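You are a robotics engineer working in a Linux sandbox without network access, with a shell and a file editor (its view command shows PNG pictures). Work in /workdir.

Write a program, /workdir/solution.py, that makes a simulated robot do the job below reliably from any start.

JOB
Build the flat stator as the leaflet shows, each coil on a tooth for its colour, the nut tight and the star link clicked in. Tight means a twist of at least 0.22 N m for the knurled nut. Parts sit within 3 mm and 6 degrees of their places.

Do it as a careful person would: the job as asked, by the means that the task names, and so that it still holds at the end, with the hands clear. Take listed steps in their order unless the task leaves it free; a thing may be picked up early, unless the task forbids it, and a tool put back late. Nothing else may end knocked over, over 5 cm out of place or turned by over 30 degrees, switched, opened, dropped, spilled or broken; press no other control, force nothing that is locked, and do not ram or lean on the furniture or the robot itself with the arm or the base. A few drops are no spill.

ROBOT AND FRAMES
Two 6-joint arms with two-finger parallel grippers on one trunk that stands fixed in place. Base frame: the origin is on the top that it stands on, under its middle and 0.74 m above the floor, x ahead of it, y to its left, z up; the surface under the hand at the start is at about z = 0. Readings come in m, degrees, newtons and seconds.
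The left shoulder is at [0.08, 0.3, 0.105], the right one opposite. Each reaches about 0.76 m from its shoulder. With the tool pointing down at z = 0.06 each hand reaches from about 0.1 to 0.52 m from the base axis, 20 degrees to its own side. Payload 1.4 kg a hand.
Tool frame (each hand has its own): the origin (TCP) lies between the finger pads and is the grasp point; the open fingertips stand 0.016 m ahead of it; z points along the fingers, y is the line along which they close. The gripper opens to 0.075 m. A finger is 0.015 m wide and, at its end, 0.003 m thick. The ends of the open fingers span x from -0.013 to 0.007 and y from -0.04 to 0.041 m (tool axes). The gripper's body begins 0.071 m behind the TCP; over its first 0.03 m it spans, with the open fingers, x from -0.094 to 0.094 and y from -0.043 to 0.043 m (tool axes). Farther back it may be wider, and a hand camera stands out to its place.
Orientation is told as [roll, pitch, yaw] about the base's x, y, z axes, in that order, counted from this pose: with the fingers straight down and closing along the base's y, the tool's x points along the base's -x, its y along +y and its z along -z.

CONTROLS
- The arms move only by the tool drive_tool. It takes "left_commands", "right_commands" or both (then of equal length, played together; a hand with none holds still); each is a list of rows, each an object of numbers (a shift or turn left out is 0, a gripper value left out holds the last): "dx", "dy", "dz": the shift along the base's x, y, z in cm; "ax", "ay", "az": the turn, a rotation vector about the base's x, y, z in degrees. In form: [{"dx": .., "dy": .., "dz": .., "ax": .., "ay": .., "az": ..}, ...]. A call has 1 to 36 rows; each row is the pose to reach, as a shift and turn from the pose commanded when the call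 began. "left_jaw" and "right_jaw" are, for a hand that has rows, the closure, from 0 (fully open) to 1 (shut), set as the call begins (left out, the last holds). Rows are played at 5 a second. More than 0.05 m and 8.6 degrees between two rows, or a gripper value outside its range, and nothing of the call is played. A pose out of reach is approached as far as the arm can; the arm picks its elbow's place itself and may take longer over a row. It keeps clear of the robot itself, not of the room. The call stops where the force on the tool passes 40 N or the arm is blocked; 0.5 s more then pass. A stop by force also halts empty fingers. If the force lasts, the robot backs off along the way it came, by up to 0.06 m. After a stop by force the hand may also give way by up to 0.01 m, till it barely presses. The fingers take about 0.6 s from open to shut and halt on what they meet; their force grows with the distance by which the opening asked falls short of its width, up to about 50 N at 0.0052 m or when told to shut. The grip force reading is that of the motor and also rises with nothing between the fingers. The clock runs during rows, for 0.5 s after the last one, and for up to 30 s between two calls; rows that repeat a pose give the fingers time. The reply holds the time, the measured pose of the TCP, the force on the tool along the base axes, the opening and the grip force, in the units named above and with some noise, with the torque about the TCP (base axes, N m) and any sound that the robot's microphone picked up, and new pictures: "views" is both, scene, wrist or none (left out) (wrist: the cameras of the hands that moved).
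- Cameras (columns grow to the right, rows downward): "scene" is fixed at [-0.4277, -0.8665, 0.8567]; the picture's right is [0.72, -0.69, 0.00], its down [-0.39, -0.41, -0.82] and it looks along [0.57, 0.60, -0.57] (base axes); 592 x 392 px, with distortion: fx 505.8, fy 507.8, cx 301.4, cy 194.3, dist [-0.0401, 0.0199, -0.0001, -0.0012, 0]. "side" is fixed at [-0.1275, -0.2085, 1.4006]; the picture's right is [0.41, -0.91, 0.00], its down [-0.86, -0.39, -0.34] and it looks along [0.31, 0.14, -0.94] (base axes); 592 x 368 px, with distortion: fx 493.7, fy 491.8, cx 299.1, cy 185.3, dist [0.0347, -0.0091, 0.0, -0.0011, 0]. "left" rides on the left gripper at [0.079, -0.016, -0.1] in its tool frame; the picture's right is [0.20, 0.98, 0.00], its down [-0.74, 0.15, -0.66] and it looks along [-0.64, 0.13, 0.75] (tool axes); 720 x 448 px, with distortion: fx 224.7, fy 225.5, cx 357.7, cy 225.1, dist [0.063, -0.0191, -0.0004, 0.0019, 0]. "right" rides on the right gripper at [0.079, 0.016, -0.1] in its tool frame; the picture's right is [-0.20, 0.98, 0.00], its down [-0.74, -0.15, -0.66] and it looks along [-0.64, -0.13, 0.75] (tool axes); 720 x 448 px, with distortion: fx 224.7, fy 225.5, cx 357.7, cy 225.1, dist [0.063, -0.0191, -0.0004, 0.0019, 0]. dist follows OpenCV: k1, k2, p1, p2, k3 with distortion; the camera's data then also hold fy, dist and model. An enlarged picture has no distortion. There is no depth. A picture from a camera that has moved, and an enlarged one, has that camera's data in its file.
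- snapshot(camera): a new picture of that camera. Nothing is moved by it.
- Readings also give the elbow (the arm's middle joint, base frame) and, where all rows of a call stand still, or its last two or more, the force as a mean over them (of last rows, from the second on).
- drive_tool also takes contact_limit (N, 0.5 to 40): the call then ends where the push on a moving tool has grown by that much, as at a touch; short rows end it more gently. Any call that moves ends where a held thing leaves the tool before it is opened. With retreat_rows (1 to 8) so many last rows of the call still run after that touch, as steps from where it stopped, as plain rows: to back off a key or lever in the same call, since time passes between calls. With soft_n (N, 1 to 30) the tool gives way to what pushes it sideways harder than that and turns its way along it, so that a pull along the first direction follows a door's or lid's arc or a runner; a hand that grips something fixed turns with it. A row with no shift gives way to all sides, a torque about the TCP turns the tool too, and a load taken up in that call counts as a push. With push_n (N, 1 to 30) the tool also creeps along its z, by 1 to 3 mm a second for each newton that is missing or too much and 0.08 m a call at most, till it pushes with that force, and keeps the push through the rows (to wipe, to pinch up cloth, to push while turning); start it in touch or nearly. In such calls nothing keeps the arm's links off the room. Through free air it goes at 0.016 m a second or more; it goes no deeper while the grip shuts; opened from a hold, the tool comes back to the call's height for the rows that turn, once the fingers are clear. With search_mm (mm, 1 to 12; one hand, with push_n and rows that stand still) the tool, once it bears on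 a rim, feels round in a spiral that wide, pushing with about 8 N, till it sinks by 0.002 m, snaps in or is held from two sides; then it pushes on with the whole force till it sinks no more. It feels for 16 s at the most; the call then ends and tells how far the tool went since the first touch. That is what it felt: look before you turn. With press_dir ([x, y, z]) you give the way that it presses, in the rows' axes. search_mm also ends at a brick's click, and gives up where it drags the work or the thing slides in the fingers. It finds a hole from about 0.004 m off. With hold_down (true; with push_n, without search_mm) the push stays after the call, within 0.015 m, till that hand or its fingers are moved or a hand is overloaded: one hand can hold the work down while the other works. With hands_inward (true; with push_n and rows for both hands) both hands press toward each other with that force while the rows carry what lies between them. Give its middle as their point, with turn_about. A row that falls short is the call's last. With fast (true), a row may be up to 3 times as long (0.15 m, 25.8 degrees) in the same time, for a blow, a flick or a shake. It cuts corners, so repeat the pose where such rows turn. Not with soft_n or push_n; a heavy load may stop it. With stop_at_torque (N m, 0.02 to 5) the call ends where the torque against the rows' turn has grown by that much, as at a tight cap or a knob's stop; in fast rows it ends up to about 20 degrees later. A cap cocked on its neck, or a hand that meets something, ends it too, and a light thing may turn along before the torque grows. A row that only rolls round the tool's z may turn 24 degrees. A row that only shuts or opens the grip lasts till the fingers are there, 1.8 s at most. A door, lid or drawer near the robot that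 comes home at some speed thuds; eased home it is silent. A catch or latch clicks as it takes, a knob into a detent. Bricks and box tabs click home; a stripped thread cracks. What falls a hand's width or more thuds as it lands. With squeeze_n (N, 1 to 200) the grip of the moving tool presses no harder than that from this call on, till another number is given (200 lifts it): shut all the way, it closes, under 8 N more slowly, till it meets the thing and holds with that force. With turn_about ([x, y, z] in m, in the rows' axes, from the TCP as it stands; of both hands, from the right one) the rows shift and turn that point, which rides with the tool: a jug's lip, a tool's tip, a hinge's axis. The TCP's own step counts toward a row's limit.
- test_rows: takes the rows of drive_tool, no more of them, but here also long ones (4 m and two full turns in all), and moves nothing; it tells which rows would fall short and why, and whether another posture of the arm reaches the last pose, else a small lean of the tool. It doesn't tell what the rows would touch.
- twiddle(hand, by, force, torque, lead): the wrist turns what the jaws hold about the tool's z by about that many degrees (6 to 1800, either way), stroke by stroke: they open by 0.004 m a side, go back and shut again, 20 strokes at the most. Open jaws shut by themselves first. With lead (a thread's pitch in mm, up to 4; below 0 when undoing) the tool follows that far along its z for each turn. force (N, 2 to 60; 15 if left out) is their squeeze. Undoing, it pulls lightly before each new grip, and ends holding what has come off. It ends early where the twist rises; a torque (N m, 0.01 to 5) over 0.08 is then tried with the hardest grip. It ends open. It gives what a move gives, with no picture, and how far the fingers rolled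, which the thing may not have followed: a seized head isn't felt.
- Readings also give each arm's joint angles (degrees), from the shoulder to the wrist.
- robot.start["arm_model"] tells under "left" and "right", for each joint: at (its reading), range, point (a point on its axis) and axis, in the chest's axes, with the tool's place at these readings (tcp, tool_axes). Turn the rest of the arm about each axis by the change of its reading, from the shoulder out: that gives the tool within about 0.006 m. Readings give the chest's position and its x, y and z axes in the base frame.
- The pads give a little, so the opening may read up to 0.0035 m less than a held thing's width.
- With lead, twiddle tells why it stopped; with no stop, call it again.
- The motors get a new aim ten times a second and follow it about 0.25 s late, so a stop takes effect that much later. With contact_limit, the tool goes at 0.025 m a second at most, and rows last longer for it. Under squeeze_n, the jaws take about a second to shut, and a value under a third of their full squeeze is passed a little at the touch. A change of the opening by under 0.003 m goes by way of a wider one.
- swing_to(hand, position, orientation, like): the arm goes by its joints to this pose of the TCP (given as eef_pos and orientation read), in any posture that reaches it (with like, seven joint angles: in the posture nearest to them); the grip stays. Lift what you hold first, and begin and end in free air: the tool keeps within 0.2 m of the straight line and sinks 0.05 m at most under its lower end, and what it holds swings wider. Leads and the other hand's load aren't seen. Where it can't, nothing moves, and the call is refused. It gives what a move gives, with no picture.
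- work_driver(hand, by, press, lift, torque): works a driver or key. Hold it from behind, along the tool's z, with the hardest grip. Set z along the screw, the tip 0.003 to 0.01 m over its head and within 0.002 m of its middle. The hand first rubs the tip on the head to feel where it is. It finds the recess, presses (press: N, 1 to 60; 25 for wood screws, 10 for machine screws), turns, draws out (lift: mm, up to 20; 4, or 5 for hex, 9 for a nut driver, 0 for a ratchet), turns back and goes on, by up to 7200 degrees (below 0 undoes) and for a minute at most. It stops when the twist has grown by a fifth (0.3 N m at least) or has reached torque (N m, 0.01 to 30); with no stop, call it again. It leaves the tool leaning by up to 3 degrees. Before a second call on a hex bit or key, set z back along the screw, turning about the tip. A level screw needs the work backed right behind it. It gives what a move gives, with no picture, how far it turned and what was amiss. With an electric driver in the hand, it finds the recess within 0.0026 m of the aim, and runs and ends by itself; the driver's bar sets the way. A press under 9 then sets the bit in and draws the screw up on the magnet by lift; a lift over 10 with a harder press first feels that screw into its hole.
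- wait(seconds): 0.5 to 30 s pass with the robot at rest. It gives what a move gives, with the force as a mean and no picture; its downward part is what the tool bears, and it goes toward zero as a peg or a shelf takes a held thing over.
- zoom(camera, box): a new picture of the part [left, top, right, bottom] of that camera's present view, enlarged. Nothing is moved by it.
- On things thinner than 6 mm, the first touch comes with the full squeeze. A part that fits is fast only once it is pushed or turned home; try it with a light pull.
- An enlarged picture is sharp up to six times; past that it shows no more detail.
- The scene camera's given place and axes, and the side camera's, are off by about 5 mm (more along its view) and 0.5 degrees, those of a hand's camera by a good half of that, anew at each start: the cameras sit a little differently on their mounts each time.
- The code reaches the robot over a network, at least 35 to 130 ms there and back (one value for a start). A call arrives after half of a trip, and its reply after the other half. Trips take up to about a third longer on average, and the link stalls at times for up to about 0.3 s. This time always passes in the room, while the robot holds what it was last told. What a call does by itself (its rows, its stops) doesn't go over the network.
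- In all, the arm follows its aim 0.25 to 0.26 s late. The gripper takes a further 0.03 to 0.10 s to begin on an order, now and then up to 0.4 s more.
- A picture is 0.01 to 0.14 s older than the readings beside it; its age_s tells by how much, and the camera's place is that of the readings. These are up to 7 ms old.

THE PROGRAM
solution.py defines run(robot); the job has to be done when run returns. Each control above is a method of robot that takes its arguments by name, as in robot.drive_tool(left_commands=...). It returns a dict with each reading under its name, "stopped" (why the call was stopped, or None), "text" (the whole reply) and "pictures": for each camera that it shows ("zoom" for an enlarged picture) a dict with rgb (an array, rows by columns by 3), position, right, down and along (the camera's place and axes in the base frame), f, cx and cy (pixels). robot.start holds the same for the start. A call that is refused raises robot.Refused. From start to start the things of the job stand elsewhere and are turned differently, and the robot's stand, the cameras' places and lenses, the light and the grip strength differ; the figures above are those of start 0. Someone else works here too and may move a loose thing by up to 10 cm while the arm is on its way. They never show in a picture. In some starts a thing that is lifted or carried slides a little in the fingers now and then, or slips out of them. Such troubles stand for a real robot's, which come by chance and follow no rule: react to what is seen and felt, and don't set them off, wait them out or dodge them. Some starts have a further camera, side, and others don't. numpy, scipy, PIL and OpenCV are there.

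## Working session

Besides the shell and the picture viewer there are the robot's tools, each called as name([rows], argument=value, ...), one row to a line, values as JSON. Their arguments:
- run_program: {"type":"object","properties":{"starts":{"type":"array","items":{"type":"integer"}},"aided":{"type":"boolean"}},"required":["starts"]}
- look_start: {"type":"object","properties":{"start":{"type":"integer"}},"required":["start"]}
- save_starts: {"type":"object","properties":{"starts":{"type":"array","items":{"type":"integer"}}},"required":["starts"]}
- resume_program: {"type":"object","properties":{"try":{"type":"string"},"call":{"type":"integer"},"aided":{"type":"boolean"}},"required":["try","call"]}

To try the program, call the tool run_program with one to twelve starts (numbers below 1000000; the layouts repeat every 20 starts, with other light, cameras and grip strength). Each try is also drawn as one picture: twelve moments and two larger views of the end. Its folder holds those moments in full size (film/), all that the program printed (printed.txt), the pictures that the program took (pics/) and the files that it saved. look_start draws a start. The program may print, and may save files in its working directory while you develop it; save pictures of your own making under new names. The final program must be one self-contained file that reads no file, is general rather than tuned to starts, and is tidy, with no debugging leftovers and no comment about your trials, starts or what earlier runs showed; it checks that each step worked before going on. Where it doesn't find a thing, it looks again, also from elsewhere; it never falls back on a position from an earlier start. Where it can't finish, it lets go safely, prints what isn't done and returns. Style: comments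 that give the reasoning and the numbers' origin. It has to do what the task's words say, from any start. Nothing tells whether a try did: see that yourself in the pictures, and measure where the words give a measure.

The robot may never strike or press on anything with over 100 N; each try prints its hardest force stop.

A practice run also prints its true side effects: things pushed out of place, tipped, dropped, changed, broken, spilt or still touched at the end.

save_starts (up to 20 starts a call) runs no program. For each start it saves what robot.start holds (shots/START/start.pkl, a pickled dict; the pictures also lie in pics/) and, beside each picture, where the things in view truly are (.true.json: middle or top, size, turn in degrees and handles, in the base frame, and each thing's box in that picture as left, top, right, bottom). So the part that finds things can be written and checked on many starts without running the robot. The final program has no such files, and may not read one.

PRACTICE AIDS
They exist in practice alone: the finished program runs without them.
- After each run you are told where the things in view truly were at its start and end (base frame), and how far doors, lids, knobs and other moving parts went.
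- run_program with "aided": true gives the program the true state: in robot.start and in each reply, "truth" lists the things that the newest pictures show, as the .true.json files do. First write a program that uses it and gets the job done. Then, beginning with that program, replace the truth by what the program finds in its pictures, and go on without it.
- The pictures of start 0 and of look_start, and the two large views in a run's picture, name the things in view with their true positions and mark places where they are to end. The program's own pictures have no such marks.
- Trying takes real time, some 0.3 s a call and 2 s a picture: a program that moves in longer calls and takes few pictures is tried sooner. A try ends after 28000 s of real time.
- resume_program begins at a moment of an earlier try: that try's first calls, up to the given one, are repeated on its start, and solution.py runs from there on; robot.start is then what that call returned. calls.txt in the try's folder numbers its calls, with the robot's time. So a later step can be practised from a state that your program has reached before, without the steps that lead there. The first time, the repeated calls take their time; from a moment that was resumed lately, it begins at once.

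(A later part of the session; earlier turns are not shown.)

```bash
cd /workdir && cat src/c_shapes.py src/d_vision.py
```

```text
# ----------------------------------------------------------------- shapes
# A thing is located by fitting its edges to a picture. Each edge has a key:
# weights for red, green and blue whose sum is higher on the thing's side of
# the edge than on anything that may lie behind it.

LIGHTER = (0.33, 0.33, 0.33)
DARKER = (-0.33, -0.33, -0.33)
TANNER = (0.8, 0.0, -0.8)
LESS_TAN = (-0.8, 0.0, 0.6)
LESS_GREEN = (0.8, -0.9, 0.0)
GREENER = (-0.8, 0.8, -0.15)
YELLOWER = (0.3, 0.5, -0.8)
REDDER = (0.7, -0.7, 0.0)
BLUER = (-0.6, -0.1, 0.7)
UP = np.array([0, 0, 1.0])


def circle(radius, corners=36, centre=(0, 0)):
    angles = np.arange(corners) * 2 * math.pi / corners
    return np.column_stack([np.cos(angles), np.sin(angles)]) * radius + centre


def trapezium(x0, x1, half0, half1):
    """Outline from x0 to x1, with these half widths at its two ends."""
    return np.array([[x0, -half0], [x1, -half1], [x1, half1], [x0, half0]], float)


def shrunk(outline, by):
    """The outline with each of its sides moved inward."""
    sides = np.roll(outline, -1, axis=0) - outline
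    inward = sides[:, ::-1] * [-1, 1] / np.linalg.norm(sides, axis=1, keepdims=True)
    before = np.roll(inward, 1, axis=0)
    return outline + by * (inward + before) / (1 + (inward * before).sum(1, keepdims=True))


def at_height(outline, z):
    return np.column_stack([outline, np.full(len(outline), z)])


def lump(points):
    """The planes (normal, offset) that bound the convex hull of some points."""
    return np.unique(ConvexHull(points).equations.round(7), axis=0)


def placed(lumps, frame):
    back = inv(frame)
    return [planes @ back for planes in lumps]


class Shape:
    """Edge points to look for and convex lumps that hide them; built in mm, kept in m."""

    def __init__(self, spacing):
        self.spacing = spacing
        self.rows = np.zeros((0, 15))
        self.names = np.zeros(0, str)
        self.lumps = []

    def edge(self, name, start, end, face, other, key, trim=0.0):
        """An edge with its face on the left. It shows while both normals point to the camera."""
        start, end = np.asarray(start, float), np.asarray(end, float)
        length = norm(end - start)
        along = (end - start) / length
        count = max(1, round((length - 2 * trim) / self.spacing))
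        steps = trim + (np.arange(count) + 0.5) / count * (length - 2 * trim)
        rows = [np.concatenate([(start + s * along) * MM, along, face, other, key]) for s in steps]
        self.rows = np.vstack([self.rows, rows])
        self.names = np.append(self.names, [name] * count)

    def loop(self, name, outline, z, far=None, near=None, foot=None, trim=0.0):
        """Edges of upright walls round an outline (anticlockwise; clockwise for a hole).

        Keys are given for the top edge where its wall is turned away (far), where
        the wall shows (near), and for the lower end of a wall that shows (foot).
        """
        points = at_height(outline, z)
        for a, b in zip(points, np.roll(points, -1, axis=0)):
            wall = np.cross(b - a, UP) / norm(b - a)
            if far:
                self.edge(name, a, b, UP, -wall, far, trim)
            if near:
                self.edge(name, a, b, UP, wall, near, trim)
            if foot:
                self.edge(name, a, b, wall, wall, foot, trim)

    def chamfer(self, name, outline, z, inset, rise, far=None, near=None, trim=0.0):
        """Edges of a chamfer that rises inward from walls that end at z."""
        low, high = at_height(outline, z), at_height(shrunk(outline, inset), z + rise)
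        for i in range(len(low)):
            a, b = low[i - 1], low[i]
            wall = np.cross(b - a, UP) / norm(b - a)
            slope = (wall * rise + UP * inset) / math.hypot(rise, inset)
            if near:
                self.edge(name, a, b, slope, wall, near, trim)
            if far:
                self.edge(name, a, b, slope, -wall, far, trim)
                self.edge(name, high[i - 1], high[i], UP, -slope, far, trim)

    def corners(self, name, outline, z0, z1, key):
        """The upright edges of a prism, where they are its silhouette."""
        low, high = at_height(outline, z0), at_height(outline, z1)
        walls = np.cross(np.roll(low, -1, axis=0) - low, UP)
        walls /= np.linalg.norm(walls, axis=1, keepdims=True)
        for i, wall in enumerate(walls):
            self.edge(name, high[i], low[i], wall, -walls[i - 1], key)
            self.edge(name, low[i], high[i], walls[i - 1], -wall, key)

    def solid(self, outline, z0, z1):
        self.lumps.append(lump(np.vstack([at_height(outline, z0), at_height(outline, z1)]) * MM))


# Sizes in mm, measured in enlarged pictures of the parts taken from many sides.
# The core's frame stands on the bench under the stud, with the socket toward -x.
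# A loose part's frame is in the middle of its underside.

CORE = SimpleNamespace(
    rim_out=77.12, rim_in=71.95, rim_top=20.51, rim_foot=4.76, rim_inset=0.64, rim_rise=0.93, floor=12.0,
    tooth_in=39.14, tooth_out=60.83, tooth_half_in=6.74, tooth_half_out=14.58,
    tooth_wall=36.11,
    stud=5.5, stud_top=58.5,
    plate_near=-111.93, plate_far=95.02, plate_half=104.98, plate_top=4.0,
    block_near=-104.0, block_half=18.0, block_top=20.84,
    socket_near=-100.69, socket_far=-81.5, socket_half=12.55, socket_top=27.33,
    mark_near=-100.43, mark_far=-97.6, mark_half=5.13, mark_top=27.61)
COIL = SimpleNamespace(
    inner=-17.0, outer=17.0, half_inner=11.0, half_outer=23.38, height=20.0, flange=3.0, foot=0.09,
    hole_inner=-11.46, hole_outer=11.46, hole_half_inner=7.11, hole_half_outer=15.46)
DISC = SimpleNamespace(radius=38.0, thickness=2.98, hub=14.07, hub_top=12.02, height=15.0, hole=6.56)
NUT = SimpleNamespace(foot=2.5, radius=16.7, height=14.0, hole=6.35)
LINK = SimpleNamespace(half_x=9.97, half_y=13.0, plug=6.73, height=23.36,
                       mark_near=-10.36, mark_far=-6.58, mark_half=5.1, mark_top=24.2, mark_foot=6.95)
COIL_KEYS = {"red": REDDER, "yellow": YELLOWER, "blue": BLUER}


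def tooth_angle(tooth):
    """Teeth are counted anticlockwise from the one beside the socket."""
    return math.pi + tooth * 40 * DEG


def core_shape():
    c, shape = CORE, Shape(3.0)
    shape.chamfer("rim", circle(c.rim_out, 40), c.rim_top - c.rim_rise, c.rim_inset, c.rim_rise, TANNER, LIGHTER)
    shape.loop("rim foot", circle(c.rim_out, 40), c.rim_foot, foot=TANNER)
    shape.loop("rim inside", circle(c.rim_in, 40)[::-1], c.rim_top, far=TANNER, near=TANNER)
    shape.solid(circle(c.rim_out - 0.6, 18), c.rim_foot + 0.5, c.rim_top - 1)
    outline = trapezium(c.tooth_in, c.tooth_out, c.tooth_half_in, c.tooth_half_out)
    for tooth in range(9):
        turned = outline @ rot_z(tooth_angle(tooth))[:2, :2].T
        shape.loop("tooth", turned, c.tooth_wall, near=LIGHTER, trim=1.5)
        shape.solid(shrunk(turned, 0.05), c.floor, c.tooth_wall + 1)
    shape.solid(circle(c.stud + 1, 8), c.floor, c.stud_top + 1)
    plate = trapezium(c.plate_near, c.plate_far, c.plate_half, c.plate_half)
    shape.spacing = 8.0
    shape.loop("plate", plate, c.plate_top, far=LESS_GREEN, trim=2)
    shape.spacing = 1.5
    block = trapezium(c.block_near, -c.rim_out, c.block_half, c.block_half)
    shape.solid(block, c.rim_foot, c.block_top - 0.5)
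    socket = trapezium(c.socket_near, c.socket_far, c.socket_half, c.socket_half)
    shape.loop("socket", socket, c.socket_top, far=DARKER, trim=1)
    shape.loop("socket foot", socket, c.block_top, foot=LESS_TAN, trim=1)
    shape.solid(socket, c.block_top + 0.5, c.socket_top - 0.5)
    mark = trapezium(c.mark_near, c.mark_far, c.mark_half, c.mark_half)
    shape.spacing = 0.8
    shape.loop("mark", mark, c.mark_top, far=YELLOWER, near=YELLOWER, trim=0.6)
    return shape


def coil_shape(colour):
    c, shape, key = COIL, Shape(1.2), COIL_KEYS[colour]
    outline = trapezium(c.inner, c.outer, c.half_inner, c.half_outer)
    hole = trapezium(c.hole_inner, c.hole_outer, c.hole_half_inner, c.hole_half_outer)
    lit = tuple(np.add(key, LIGHTER) * 0.7)       # the hole's walls have the top's colour, in shade
    shape.loop("top", outline, c.height, far=key, trim=2.5)
    shape.loop("flange", outline, c.height - c.flange, foot=key, trim=2.5)
    shape.loop("hole", hole[::-1], c.height, far=lit, near=lit, trim=1.2)
    shape.loop("foot", outline, c.foot, foot=key, trim=2.5)
    shape.solid(outline * 0.98, 0.5, c.height - 0.5)
    return shape


def disc_shape():
    d, shape = DISC, Shape(2.0)
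    shape.loop("top", circle(d.radius, 72), d.thickness, far=TANNER, near=LIGHTER)
    shape.loop("hole", circle(d.hole)[::-1], d.height, far=LIGHTER, near=LIGHTER)
    shape.loop("hub", circle(d.hub), d.hub_top + 2, near=LIGHTER)
    shape.solid(circle(d.radius - 0.3, 18), 0, d.thickness - 0.3)
    shape.solid(circle(d.hub - 0.3, 12), 0, d.height - 0.5)
    return shape


def nut_shape():
    n, shape = NUT, Shape(1.5)
    shape.loop("top", circle(n.radius, 72), n.height, far=TANNER, near=REDDER)
    shape.loop("foot", circle(n.radius, 72), n.foot, foot=YELLOWER)
    shape.loop("hole", circle(n.hole)[::-1], n.height, far=LIGHTER, near=LIGHTER)
    shape.solid(circle(n.radius - 0.3, 12), 0.5, n.height - 0.5)
    return shape


def link_shape():
    k, shape = LINK, Shape(1.0)
    body = trapezium(-k.half_x, k.half_x, k.half_y, k.half_y)
    shape.loop("top", body, k.height, far=GREENER, trim=1.5)
    shape.loop("foot", body, k.plug, foot=GREENER, trim=1.5)
    shape.corners("corner", body - np.sign(body) * 0.3, k.plug + 1.5, k.height - 1.5, GREENER)
    shape.spacing = 0.5
    mark = at_height(trapezium(k.mark_near, k.mark_far, k.mark_half, k.mark_half), k.mark_top)
    front, drop = np.array([-1.0, 0, 0]), UP * (k.mark_top - k.mark_foot)
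    for a, b in zip(mark, mark[1:]):
        shape.edge("mark", a, b, UP, UP, TANNER, 0.6)
    shape.edge("mark", mark[3], mark[0], UP, -front, TANNER, 0.6)
    shape.spacing = 1.0
    stripe = [mark[3], mark[3] - drop, mark[0] - drop, mark[0]]
    for a, b in zip(stripe, stripe[1:]):
        shape.edge("stripe", a, b, front, front, TANNER, 0.8)
    shape.solid(body * 0.94, k.plug + 0.5, k.height - 0.5)
    return shape


# One finger in the tool's frame (mm): height z, from x to x, and thickness. It is
# a thin blade up to 11 mm behind the TCP and a thick wedge from there on.
FINGER = [(16, -8, 4, 2.2), (11, -12, 7, 3), (-11, -29, 8.5, 6.5), (-55, -64, 11, 26), (-75, -94, 11, 28)]


def finger_points(width, sections):
    """Corner points (m) of the finger on the +y side."""
    return np.array([[x, width / MM / 2 + y, z] for z, x0, x1, thick in sections
                     for x in (x0, x1) for y in (0, thick)]) * MM


TIP = SimpleNamespace(heel=-8.01, back=-26.96, thin=4.46, thick=5.07, nose=6.3, end=16.0)


def fingertip_shape(width):
    """The outline of both fingertips as the hand's camera sees it, in the tool's frame."""
    t, shape, front = TIP, Shape(0.7), np.array([1.0, 0, 0])
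    lines = [([t.back, 0, -9], [t.heel, 0, t.end], 1.5), ([t.heel, 0, t.end], [3, 0, t.end], 1.5),
             ([t.nose, 0, 13], [t.nose, 2.2, 13], 0.4), ([7, t.thin, 11], [8, t.thick, -9], 1.5)]
    for start, end, trim in lines:
        start, end = np.array([start, end]) + [0, width / MM / 2, 0]
        shape.edge("finger", start, end, front, front, DARKER, trim)
        shape.edge("finger", end * [1, -1, 1], start * [1, -1, 1], front, front, DARKER, trim)
    return shape


@functools.lru_cache(maxsize=None)
def hand_lumps(width_mm):
    """What the hand hides from its own camera, with a margin of 1.2 mm."""
    margin = np.array([[1, 1, 1], [1, -1, 1], [-1, 1, 1], [-1, -1, 1]]) * 1.2 * MM
    lumps = [lump(np.array([[x, y, z] for x in (-96, 15) for y in (-70, 70) for z in (-56, -200)]) * MM)]
    for sections in (FINGER[:3], FINGER[2:]):
        points = (finger_points(width_mm * MM, sections)[:, None] + margin).reshape(-1, 3)
        lumps += [lump(points), lump(points * [1, -1, 1])]
    return lumps


# --------------------------------------------------------------- pictures

class Picture:
    """A picture without lens distortion. Poses handed to it are in the camera's frame."""

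    def __init__(self, data, gains=(1, 1, 1)):
        rgb = np.ascontiguousarray(data["rgb"])
        self.f, self.centre = data["f"], np.array([data["cx"], data["cy"]]) - 0.5
        if data.get("dist") is not None:
            plain = np.array([[self.f, 0, self.centre[0]], [0, self.f, self.centre[1]], [0, 0, 1]])
            lens = plain.copy()
            lens[1, 1] = data["fy"]
            maps = cv2.initUndistortRectifyMap(lens, np.asarray(data["dist"], float), None, plain,
                                               rgb.shape[1::-1], cv2.CV_32FC1)
            rgb = cv2.remap(rgb, *maps, cv2.INTER_LINEAR, borderMode=cv2.BORDER_REPLICATE)
        self.rgb = rgb.astype(np.float32) * np.float32(gains)
        self.size = np.array(rgb.shape[1::-1])
        axes = Rotation.from_matrix(np.column_stack([data["right"], data["down"], data["along"]]))
        self.place = pose(data["position"], axes.as_matrix())

    def pixels(self, points):
        return self.centre + self.f * points[..., :2] / np.maximum(points[..., 2:], 1e-3)

    def shows(self, pixels, border=3):
        return ((pixels >= border) & (pixels <= self.size - 1 - border)).all(axis=-1)

    def colours(self, pixels):
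        pixels = pixels.astype(np.float32)
        return cv2.remap(self.rgb, pixels[..., 0], pixels[..., 1], cv2.INTER_LINEAR,
                         borderMode=cv2.BORDER_REPLICATE)


def hidden(points, lumps):
    """Which points have one of the lumps between them and the camera."""
    out = np.zeros(len(points), bool)
    for planes in lumps:
        slope = points @ planes[:, :3].T
        slope[slope == 0] = 1e-12
        cut = -planes[:, 3] / slope
        enter = np.where(slope < 0, cut, 0).max(axis=1, initial=0)
        leave = np.where(slope > 0, cut, 1).min(axis=1, initial=0.999)
        out |= enter < leave
    return out


def edges_in_view(picture, shape, frame, blockers):
    """Numbers of the shape's edge points that the picture should show."""
    rows, eye = shape.rows, inv(frame)[:3, 3]
    sight = eye - rows[:, :3]
    sight /= np.linalg.norm(sight, axis=1, keepdims=True)
    points = carry(frame, rows[:, :3])
    facing = ((sight * rows[:, 6:9]).sum(1) > 0.12) & ((sight * rows[:, 9:12]).sum(1) > 0.05)
    chosen = np.flatnonzero(facing & (points[:, 2] > 0.02) & picture.shows(picture.pixels(points)))
    return chosen[~hidden(points[chosen], placed(shape.lumps, frame) + list(blockers))]


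def edge_geometry(picture, rows, frame):
    """Pixels, outward normals in the picture, and how far a step of the pose moves each along its normal."""
    points = carry(frame, rows[:, :3])
    pixels = picture.pixels(points)
    along = picture.pixels(points + rows[:, 3:6] @ frame[:3, :3].T * 1e-4) - pixels
    along /= np.linalg.norm(along, axis=1, keepdims=True) + 1e-12
    normals = np.column_stack([-along[:, 1], along[:, 0]])
    depth = points[:, 2:]
    pull = np.hstack([normals, -(normals * points[:, :2]).sum(1, keepdims=True) / depth]) * picture.f / depth
    pull = pull @ frame[:3, :3]
    return pixels, normals, np.hstack([pull, np.cross(rows[:, :3], pull)])


def edge_profiles(picture, pixels, normals, keys, reach):
    """How sharply the key falls at each whole pixel from -reach to reach along the normal."""
    steps = np.arange(-reach - 2, reach + 3)[None, :, None] * normals[:, None]
    along = normals[:, None, ::-1] * [1, -1]
    colours = sum(picture.colours(pixels[:, None] + steps + along * s) for s in (-2, -1, 0, 1, 2)) / 5
    level = (colours * keys[:, None]).sum(axis=2)
    return (2 * (level[:, 1:-3] - level[:, 3:-1]) + level[:, :-4] - level[:, 4:]) / 8


EDGE_MIN = 1.2      # grey levels a pixel; the grain gives about a third of this


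def nearest_edges(picture, pixels, normals, keys, reach):
    """Offset (pixels) and strength of the best edge near each point; strength 0 where there is none."""
    fall = edge_profiles(picture, pixels, normals, keys, reach + 1)
    before, here, after = fall[:, :-2], fall[:, 1:-1], fall[:, 2:]
    steps = np.arange(-reach, reach + 1)
    peaks = np.where((here >= before) & (here > after) & (here > EDGE_MIN), here, 0)
    best = np.arange(len(pixels)), np.argmax(np.sqrt(peaks) * np.exp(-0.7 * (steps / reach) ** 2), axis=1)
    curve = np.minimum(before[best] - 2 * here[best] + after[best], -1e-6)
    return steps[best[1]] + np.clip(0.5 * (before[best] - after[best]) / curve, -1, 1), peaks[best]


def nudged(frame, step):
    """The pose after a step of six numbers in its own axes."""
    return frame @ pose(step[:3], rot_of(step[3:]))


def own_gap(a, b):
    return gap(np.eye(4), inv(a) @ b)


def spread(shift_mm, height_mm, tilt_deg, turn_deg):
    """How far a pose may be off, in the thing's own axes."""
    return np.array([shift_mm * MM, shift_mm * MM, height_mm * MM, tilt_deg * DEG, tilt_deg * DEG, turn_deg * DEG])


def fit_shape(picture, shape, frame, doubt, reach, blockers=(), expected=None):
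    """Pull a pose onto the edges in the picture, looking at first `reach` pixels to each side.

    `doubt` ties it loosely to the expected pose. The result tells the pose, the
    share of the edge points in view that were found, their number, and how well
    each way of moving is pinned (the inverse of the covariance).
    """
    expected = frame if expected is None else expected
    tie = np.diag(doubt ** -2.0)
    reaches = [3, 2, 2]
    while reaches[0] < reach:
        reaches.insert(0, min(math.ceil(reaches[0] * 1.5), math.ceil(reach)))
    for span in reaches[:1] + reaches:
        rows = shape.rows[edges_in_view(picture, shape, frame, blockers)]
        if len(rows) < 12:
            return SimpleNamespace(pose=frame, share=0.0, found=0, firmness=np.zeros((6, 6)))
        pixels, normals, slopes = edge_geometry(picture, rows, frame)
        offsets, strengths = nearest_edges(picture, pixels, normals, rows[:, 12:], span)
        # Neighbouring points err together, so all of them count as 40 at the most.
        trust = np.minimum(strengths / 5, 1) * min(1, 40 / len(rows))
        scale, step = max(0.4, span / 5), np.zeros(6)
        for _ in range(4):
            weights = trust / (scale ** 2 + (offsets - slopes @ step) ** 2)
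            firmness = slopes.T @ (slopes * weights[:, None])
            step = np.linalg.solve(firmness + tie, slopes.T @ (weights * offsets) + tie @ own_gap(frame, expected))
        frame = nudged(frame, step)
    slack = max(1.0, 0.35 * MM * picture.f / frame[2, 3])
    found = (strengths > 0) & (abs(offsets - slopes @ step) < slack)
    return SimpleNamespace(pose=frame, share=float(found.mean()), found=int(found.sum()), firmness=firmness)


def slide_shape(picture, shape, frame, reach, blockers=()):
    """The pose slid across the picture, by up to `reach` pixels, to where most of its edges meet one."""
    rows = shape.rows[edges_in_view(picture, shape, frame, blockers)]
    if len(rows) < 12:
        return frame
    rows = rows[::math.ceil(len(rows) / 200)]
    pixels, normals, _ = edge_geometry(picture, rows, frame)
    stride = max(1.0, reach / 16)
    line = np.arange(-16, 17) * stride
    line = line[abs(line) <= reach]
    shifts = np.stack(np.meshgrid(line, line), axis=-1).reshape(-1, 2)
    middle, across = pixels[:, None] + shifts, normals[:, None] * (1 + stride)
    fall = ((picture.colours(middle - across) - picture.colours(middle + across)) * rows[:, None, 12:]).sum(2)
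    shift = shifts[np.argmax(np.clip(fall, -10, 25).sum(axis=0))]
    middle = pixels.mean(axis=0) - picture.centre
    rays = [np.append(p, picture.f) / math.hypot(*p, picture.f) for p in (middle, middle + shift)]
    return pose(rot=rot_of(np.cross(*rays))) @ frame
```

```bash
cd /workdir && cat dev/explib.py dev/util.py dev/ba.py dev/fing.py dev/mk.sh dev/mklib.sh dev/mont.py dev/layouts.py
```

```text
import pickle,time
class Log:
    def __init__(s,robot):
        s._r=robot; s.start=robot.start; s.Refused=robot.Refused; s.calls=[('start',{},s._strip(robot.start))]
    def _strip(s,r):
        o=dict(r); o['pictures']={c:{k:v for k,v in p.items() if k!='rgb'} for c,p in r.get('pictures',{}).items()}; return o
    def __getattr__(s,name):
        def f(**kw):
            t=time.time()
            try: r=getattr(s._r,name)(**kw)
            except s.Refused as e:
                s.calls.append((name,kw,{'refused':str(e)})); raise
            o=s._strip(r); o['wall']=time.time()-t
            s.calls.append((name,kw,o)); return r
        return f
    def save(s): pickle.dump(s.calls,open('log.pkl','wb'))
def tool(x,y,z,yaw=0,pitch=0,roll=0):
    return pose((x,y,z),Rotation.from_euler('xyz',[roll,pitch,yaw],degrees=True).as_matrix()@TOOL_DOWN)
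class XArm:
    def __init__(s,robot,side):
        s.r=robot;s.side=side;s.last=robot.start;s.cmd=s.read()
    def read(s):
        o=s.last[s.side+'_orientation'];return tool(*s.last[s.side+'_eef_pos'],o[2],o[1],o[0])
    def swing(s,T):
        s.last=s.r.swing_to(hand=s.side,position=[float(v) for v in T[:3,3]],orientation=[float(v) for v in Rotation.from_matrix(T[:3,:3]@TOOL_DOWN).as_euler('xyz',degrees=True)]);s.cmd=T;return s.last
    def row(s,T):
        g=gap(s.cmd,T);return dict(zip(('dx','dy','dz','ax','ay','az'),[float(v) for v in np.r_[g[:3]*100,g[3:]/DEG]]))
    def go(s,T,step=0.03,turn=7,hold=0,jaw=None,**kw):
        g=gap(s.cmd,T);n=int(max(1,math.ceil(max(norm(g[:3])/step,norm(g[3:])/DEG/turn))))
        rows=[s.row(moved(s.cmd,g*(i+1)/n)) for i in range(n)]
        rows+=rows[-1:]*hold
        if jaw is not None: kw[s.side+'_jaw']=jaw
        s.last=s.r.drive_tool(**{s.side+'_commands':rows},**kw);s.cmd=T
        return s.last
    def say(s,tag=''):
        g=gap(s.cmd,s.read());L=s.last
        print(tag,'t',L['t'],'err mm',(g[:3]/MM).round(1),'deg',(g[3:]/DEG).round(1),'F',L[s.side+'_force'],'q',L[s.side+'_joint angles'],'w',L[s.side+'_width'],L['stopped'] or '')
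    def zoom(s,z,c=(360,224)):
        w,h=360/z/1.05,224/z/1.05
        return s.r.zoom(camera=s.side,box=[int(c[0]-w),int(c[1]-h),int(c[0]+w),int(c[1]+h)])['pictures']['zoom']
def proj0(p,X):
    d=np.array(X)-p['position']
    return np.array([p['cx']+p['f']*d@p['right']/(d@p['along']),p['cy']+p['f']*d@p['down']/(d@p['along'])])
def fixzoom(robot,cam,X,z=6):
    u=proj0(robot.start['pictures'][cam],X);w,h=296/z/1.05,184/z/1.05
    u=np.clip(u,[w,h],[592-w,368-h])
    return robot.zoom(camera=cam,box=[int(u[0]-w),int(u[1]-h),int(u[0]+w),int(u[1]+h)])
def run(robot):
    robot=Log(robot)
    try: main(robot)
    finally: robot.save()
def jgo(s,T,hold=1,**kw):
    q0,q1=inverse(s.side,s.cmd),inverse(s.side,T)
    assert joint_room(q1)>0,T
    n=1
    while True:
        P=[forward(s.side,q0+(q1-q0)*i/n) for i in range(n+1)]
        G=[gap(a,b) for a,b in zip(P,P[1:])]
        if max(norm(g[:3]) for g in G)<0.035 and max(norm(g[3:]) for g in G)<8*DEG: break
        n+=1
    P=P[1:]+[T]*hold
    while P:
        part,P=P[:36],P[36:]
        s.last=s.r.drive_tool(**{s.side+'_commands':[s.row(p) for p in part]},**kw);s.cmd=part[-1]
        if 'reach' in s.last['text'] or s.last['stopped']: print([l for l in s.last['text'].split('\n') if 'reach' in l],s.last['stopped'])
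    return s.last
XArm.jgo=jgo
def cam_nom(side):
    s=1 if side=='right' else -1
    r=np.array([-0.2028*s,0.9792,0]);a=np.array([-0.6432,-0.1332*s,0.754]);a/=norm(a);r-=a*(a@r);r/=norm(r)
    return pose((0.0785,0.0163*s,-0.1005),np.array([r,np.cross(a,r),a]).T)
def pix(side,T,X):
    d=carry(inv(T@cam_nom(side)),X);return np.array([357.7,225.1])+224.7*d[...,:2]/d[...,2:]
def aim(s,X,z):
    u=pix(s.side,s.read(),X);u=np.clip(u,[360/z,224/z],[720-360/z,448-224/z]);return s.zoom(z,u)
XArm.aim=aim
import json,glob,pickle,cv2,numpy as np,os,sys
from mont import mont
np.set_printoptions(precision=2,suppress=True,linewidth=170)
def loadpic(f):
    p=json.load(open(f[:-4]+'.json'))
    p={k:(np.array(v) if isinstance(v,list) else v) for k,v in p.items()}
    p['rgb']=cv2.imread(f)[:,:,::-1].copy();p['file']=f
    return p
def loadrun(d):
    """list of (call name, kwargs, reply, last readings, picture file)"""
    C=pickle.load(open(d+'/log.pkl','rb'));F=sorted([f for f in glob.glob(d+'/pics/*.png') if not os.path.basename(f).startswith('000_')],key=lambda f:int(os.path.basename(f).split('_')[0]))
    out=[];last=C[0][2];k=0
    for n,kw,r in C[1:]:
        if 'right_eef_pos' in r: last=r
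        f=None
        if r.get('pictures'): f=F[k];k+=len(r['pictures'])
        out.append((n,kw,r,last,f))
    return out
def pj(p,X):
    d=np.asarray(X)-p['position'];z=d@p['along']
    return np.stack([p['cx']+p['f']*(d@p['right'])/z,p['cy']+p['f']*(d@p['down'])/z],-1)
def rect(p,O,U,V,ur,vr,s,grid=10,gain=1.6):
    """picture laid on the plane O+uU+vV; ranges in mm, s px per mm, v upward"""
    u=np.arange(ur[0],ur[1],1/s);v=np.arange(vr[1],vr[0],-1/s);uu,vv=np.meshgrid(u,v)
    m=pj(p,np.array(O)+uu[...,None]*1e-3*np.array(U)+vv[...,None]*1e-3*np.array(V)).astype(np.float32)
    im=np.clip(cv2.remap(p['rgb'][:,:,::-1],m[...,0]-.5,m[...,1]-.5,cv2.INTER_CUBIC)*float(gain),0,255).astype(np.uint8);o=im.copy()
    for a in range(-1000,1000,grid):
        x=int(round((a-ur[0])*s));y=int(round((vr[1]-a)*s))
        cv2.line(o,(x,0),(x,5000),(255,255,0),1);cv2.line(o,(0,y),(5000,y),(255,255,0),1)
    im=cv2.addWeighted(im,.8,o,.2,0)
    for a in range(-1000,1000,grid*2):
        x=int(round((a-ur[0])*s));y=int(round((vr[1]-a)*s))
        cv2.putText(im,str(a),(x-8,12),0,.4,(255,255,255));cv2.putText(im,str(a),(0,y+4),0,.4,(255,255,255))
    return im
def draw(pic,items,scale=1,gain=1.3,im=None):
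    import lib
    if im is None: im=cv2.resize(np.clip(pic.rgb[:,:,::-1]*gain,0,255).astype(np.uint8),None,fx=scale,fy=scale,interpolation=cv2.INTER_CUBIC)
    for shape,frame,bl in items:
        rows=shape.rows[lib.edges_in_view(pic,shape,frame,bl)]
        if not len(rows): continue
        px,n,_=lib.edge_geometry(pic,rows,frame);o,s=lib.nearest_edges(pic,px,n,rows[:,12:],2)
        for p,a,b in zip(px,o,s):
            cv2.circle(im,tuple(int(v) for v in np.round(((p+.5)*scale-.5)*16)),14,(0,255,0) if b>0 and abs(a)<1 else (255,0,255),-1,cv2.LINE_AA,4)
    return im
def cam_nom(side):
    import lib
    s=1 if side=='right' else -1
    r=np.array([-0.2028*s,0.9792,0]);a=np.array([-0.6432,-0.1332*s,0.754]);a/=lib.norm(a);r-=a*(a@r);r/=lib.norm(r)
    return lib.pose((0.0785,0.0163*s,-0.1005),np.array([r,np.cross(a,r),a]).T)
def readpose(L,s):
    import lib
    return lib.pose(L[s+'_eef_pos'],lib.Rotation.from_euler('xyz',L[s+'_orientation'],degrees=True).as_matrix()@lib.TOOL_DOWN)
def commands(R):
    import lib
    cmd={};out=[]
    for n,kw,r,last,f in R:
        if n=='swing_to': cmd[kw['hand']]=readpose({'a_eef_pos':kw['position'],'a_orientation':kw['orientation']},'a')
        if n=='drive_tool':
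            for s in cmd:
                if s+'_commands' in kw:
                    w=kw[s+'_commands'][-1];cmd[s]=lib.moved(cmd[s],np.array([w.get(k,0) for k in ('dx','dy','dz','ax','ay','az')])*[.01,.01,.01,lib.DEG,lib.DEG,lib.DEG])
        out.append(dict(cmd))
    return out
def plot(panels,out,cols=3,w=420,h=220):
    ims=[]
    for title,series in panels:
        im=np.full((h,w,3),255,np.uint8);X=np.concatenate([s[0] for s in series]);Y=np.concatenate([s[1] for s in series])
        x0,x1,y0,y1=X.min(),X.max()+1e-9,Y.min(),Y.max()+1e-9
        for k,s in enumerate(series):
            col=[(200,0,0),(0,0,220),(0,150,0),(0,140,220),(160,0,160),(0,0,0)][k%6]
            P=np.c_[40+(np.array(s[0])-x0)/(x1-x0)*(w-50),h-20-(np.array(s[1])-y0)/(y1-y0)*(h-40)].astype(int)
            for p in P: cv2.circle(im,tuple(int(v) for v in p),2,col,-1)
            if len(s)>2: cv2.polylines(im,[P.astype(np.int32)],False,col,1)
        for t,p in ((title,(60,12)),(f'{y1:.2f}',(0,24)),(f'{y0:.2f}',(0,h-20)),(f'{x0:.2f}',(35,h-4)),(f'{x1:.2f}',(w-50,h-4))): cv2.putText(im,t,p,0,.4,(0,0,0))
        ims.append(im)
    mont(ims,out,cols)
from util import *;from lib import *
def ba(views,P,build,fixed,reaches=(5,4,4,3,3,2,2,2),prior=1.5,doubt=None):
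    names=[k for k in vars(P) if k not in fixed];p0=np.array([getattr(P,k) for k in names])
    for v in views:
        if 'pic' not in v: v['raw']=loadpic(v['file'])
    for reach in reaches:
        S=build();D=[]
        for k in names:
            a=getattr(P,k)
            for e in (1e-3,-1e-3):
                setattr(P,k,a+e);r=build().rows;setattr(P,k,a)
                if r.shape==S.rows.shape: break
            D.append((r[:,:3]-S.rows[:,:3])/e)
        D=np.array(D);H=np.eye(len(names))/prior**2;g=H@(p0-[getattr(P,k) for k in names]);keep=[];res=[]
        for v in views:
            pic=v.get('pic') or Picture(v['raw']);F=v['pose'];idx=edges_in_view(pic,S,F,v['bl']);rows=S.rows[idx]
            px,n,J=edge_geometry(pic,rows,F);o,s=nearest_edges(pic,px,n,rows[:,12:],reach)
            K=(D[:,idx]*J[None,:,:3]).sum(2).T;sc=max(.4,reach/4);w=np.minimum(s/5,1)/(sc**2+o**2)*0.2
            A=J.T@(J*w[:,None])+np.eye(6)*1e-3;B=J.T@(K*w[:,None]);b=J.T@(w*o)
            if doubt is not None: tie=np.diag(doubt**-2.);A=A+tie;b=b+tie@own_gap(F,v['expected'])
            Ai=np.linalg.inv(A)
            H+=K.T@(K*w[:,None])-B.T@Ai@B;g+=K.T@(w*o)-B.T@Ai@b;keep.append((Ai,B,b));res.append((idx,o,s,np.linalg.norm(J[:,:3],axis=1)))
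        dp=np.linalg.solve(H,g)
        for k,d in zip(names,dp): setattr(P,k,getattr(P,k)+d)
        for v,(Ai,B,b) in zip(views,keep): v['pose']=nudged(v['pose'],Ai@(b-B@dp))
    sd=np.sqrt(np.diag(np.linalg.inv(H)))
    print(', '.join(f'{k}={getattr(P,k):.2f}({e:.2f})' for k,e in zip(names,sd)))
    idx,o,s,sc=[np.concatenate(x) for x in zip(*res)]
    for nm in sorted(set(S.names)):
        m=S.names[idx]==nm
        if m.any(): ok=m&(s>0);print(f'  {nm}: n {m.sum()} found {np.mean((s[m]>0)&(abs(o[m])<1)):.2f} mean {o[ok].mean():.2f} mad {np.median(abs(o[ok]))*1.48:.2f} str {np.median(s[m]):.1f}')
    for v in views: v.pop('raw',None)
    return S,idx,o,s,sc
def store(name,P,path='/workdir/src/c_shapes.py'):
    import re
    s=open(path).read();i=s.index(name+' = SimpleNamespace(');j=s.index(')',i);t=s[i:j]
    for k,v in vars(P).items(): t=re.sub(r'\b'+k+r'=[-\d.]+',f'{k}={round(float(v),2)}',t)
    open(path,'w').write(s[:i]+t+s[j:])
from ba import *
V=[];S=fingertip_shape(0.0748)
for d in ['006_start2','006_start22','006_start10']:
    for n,kw,r,last,f in loadrun('../runs/'+d):
        if n=='zoom' and kw['camera'] in('left','right') and last[kw['camera']+'_width']>0.07 and r['pictures']['zoom']['f']>600:
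            side=kw['camera'];pic=Picture(loadpic(f));F0=inv(cam_nom(side));F=slide_shape(pic,S,F0,40);F[:3,:3]=F0[:3,:3]
            ft=fit_shape(pic,S,F,spread(30,30,.3,.3),20,expected=F0);V.append(dict(file=f,pic=pic,pose=ft.pose,bl=[],expected=F0,side=side,w=last[side+'_width']));print(round(ft.share,2),end=' ')
S=ba(V,TIP,lambda:fingertip_shape(0.0748),['nose','end'],(8,6,5,4,3,3,2,2),doubt=spread(30,30,.3,.3))[0];store('TIP',TIP)
for v in V: g=gap(cam_nom(v['side']),inv(v['pose']));print(v['file'][8:20],v['side'],v['w'],g[:3]/MM,g[3:]/DEG)
G=[]
for s in range(20):
    for side in('left','right'):
        pic=Picture(loadpic(f'../shots/{s}/pics/000_{side}.png'));F0=inv(cam_nom(side));F=slide_shape(pic,S,F0,12);F[:3,:3]=F0[:3,:3]
        ft=fit_shape(pic,S,F,spread(30,30,.3,.3),6,expected=F0)
        if ft.share>.85: G.append(gap(cam_nom(side),inv(ft.pose))[:3]/MM)
print(len(G),np.mean(G,0),np.std(G,0))
mont([draw(v['pic'],[(S,v['pose'],[])])[50:330] for v in V[::6]],'m.png',2)
#!/bin/bash
cd /workdir; cat src/a_geom.py src/b_kin.py dev/explib.py $1 > solution.py; python3 -m py_compile solution.py
#!/bin/bash
cd /workdir; cat src/[a-y]_*.py > dev/lib.py
import sys,cv2,numpy as np
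def mont(files,out,cols=3,w=None,label=True):
    ims=[cv2.imread(f) if isinstance(f,str) else f for f in files]
    if w: ims=[cv2.resize(i,(w,int(i.shape[0]*w/i.shape[1])),interpolation=cv2.INTER_AREA) for i in ims]
    H=max(i.shape[0] for i in ims);W=max(i.shape[1] for i in ims)
    rows=(len(ims)+cols-1)//cols
    o=np.zeros((rows*H,cols*W,3),np.uint8)
    for k,i in enumerate(ims):
        i=i.copy()
        if label and isinstance(files[k],str): cv2.putText(i,files[k].split('/')[-1][:-4],(3,14),0,0.5,(255,255,255),1,cv2.LINE_AA)
        o[k//cols*H:k//cols*H+i.shape[0],k%cols*W:k%cols*W+i.shape[1]]=i
    cv2.imwrite(out,o)
if __name__=='__main__':
    mont(sys.argv[4:],sys.argv[1],int(sys.argv[2]),int(sys.argv[3]) or None)
import json,glob,numpy as np,cv2,os
def things(s):
    T={}
    for f in glob.glob(f'/workdir/shots/{s}/pics/*.true.json'):
        for t in json.load(open(f))['things']:
            T[(t['name'],tuple(t['centre']))]=t
    return list(T.values())
if __name__=='__main__':
  for s in range(20):
    T=things(s)
    print('---',s,len(T), json.load(open(f'/workdir/shots/{s}/pics/000_scene.json'))['position'],json.load(open(f'/workdir/shots/{s}/pics/000_side.json'))['position'])
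    print('  coils',[ (t['centre'][0],t['centre'][1]) for t in T if t['name']=='coil'], set(tuple(t['size']) for t in T if t['name']=='coil'))
    for t in T:
        if t['name']!='coil': print('  ',t['name'],t['centre'],t['size'],t['yaw'])
```

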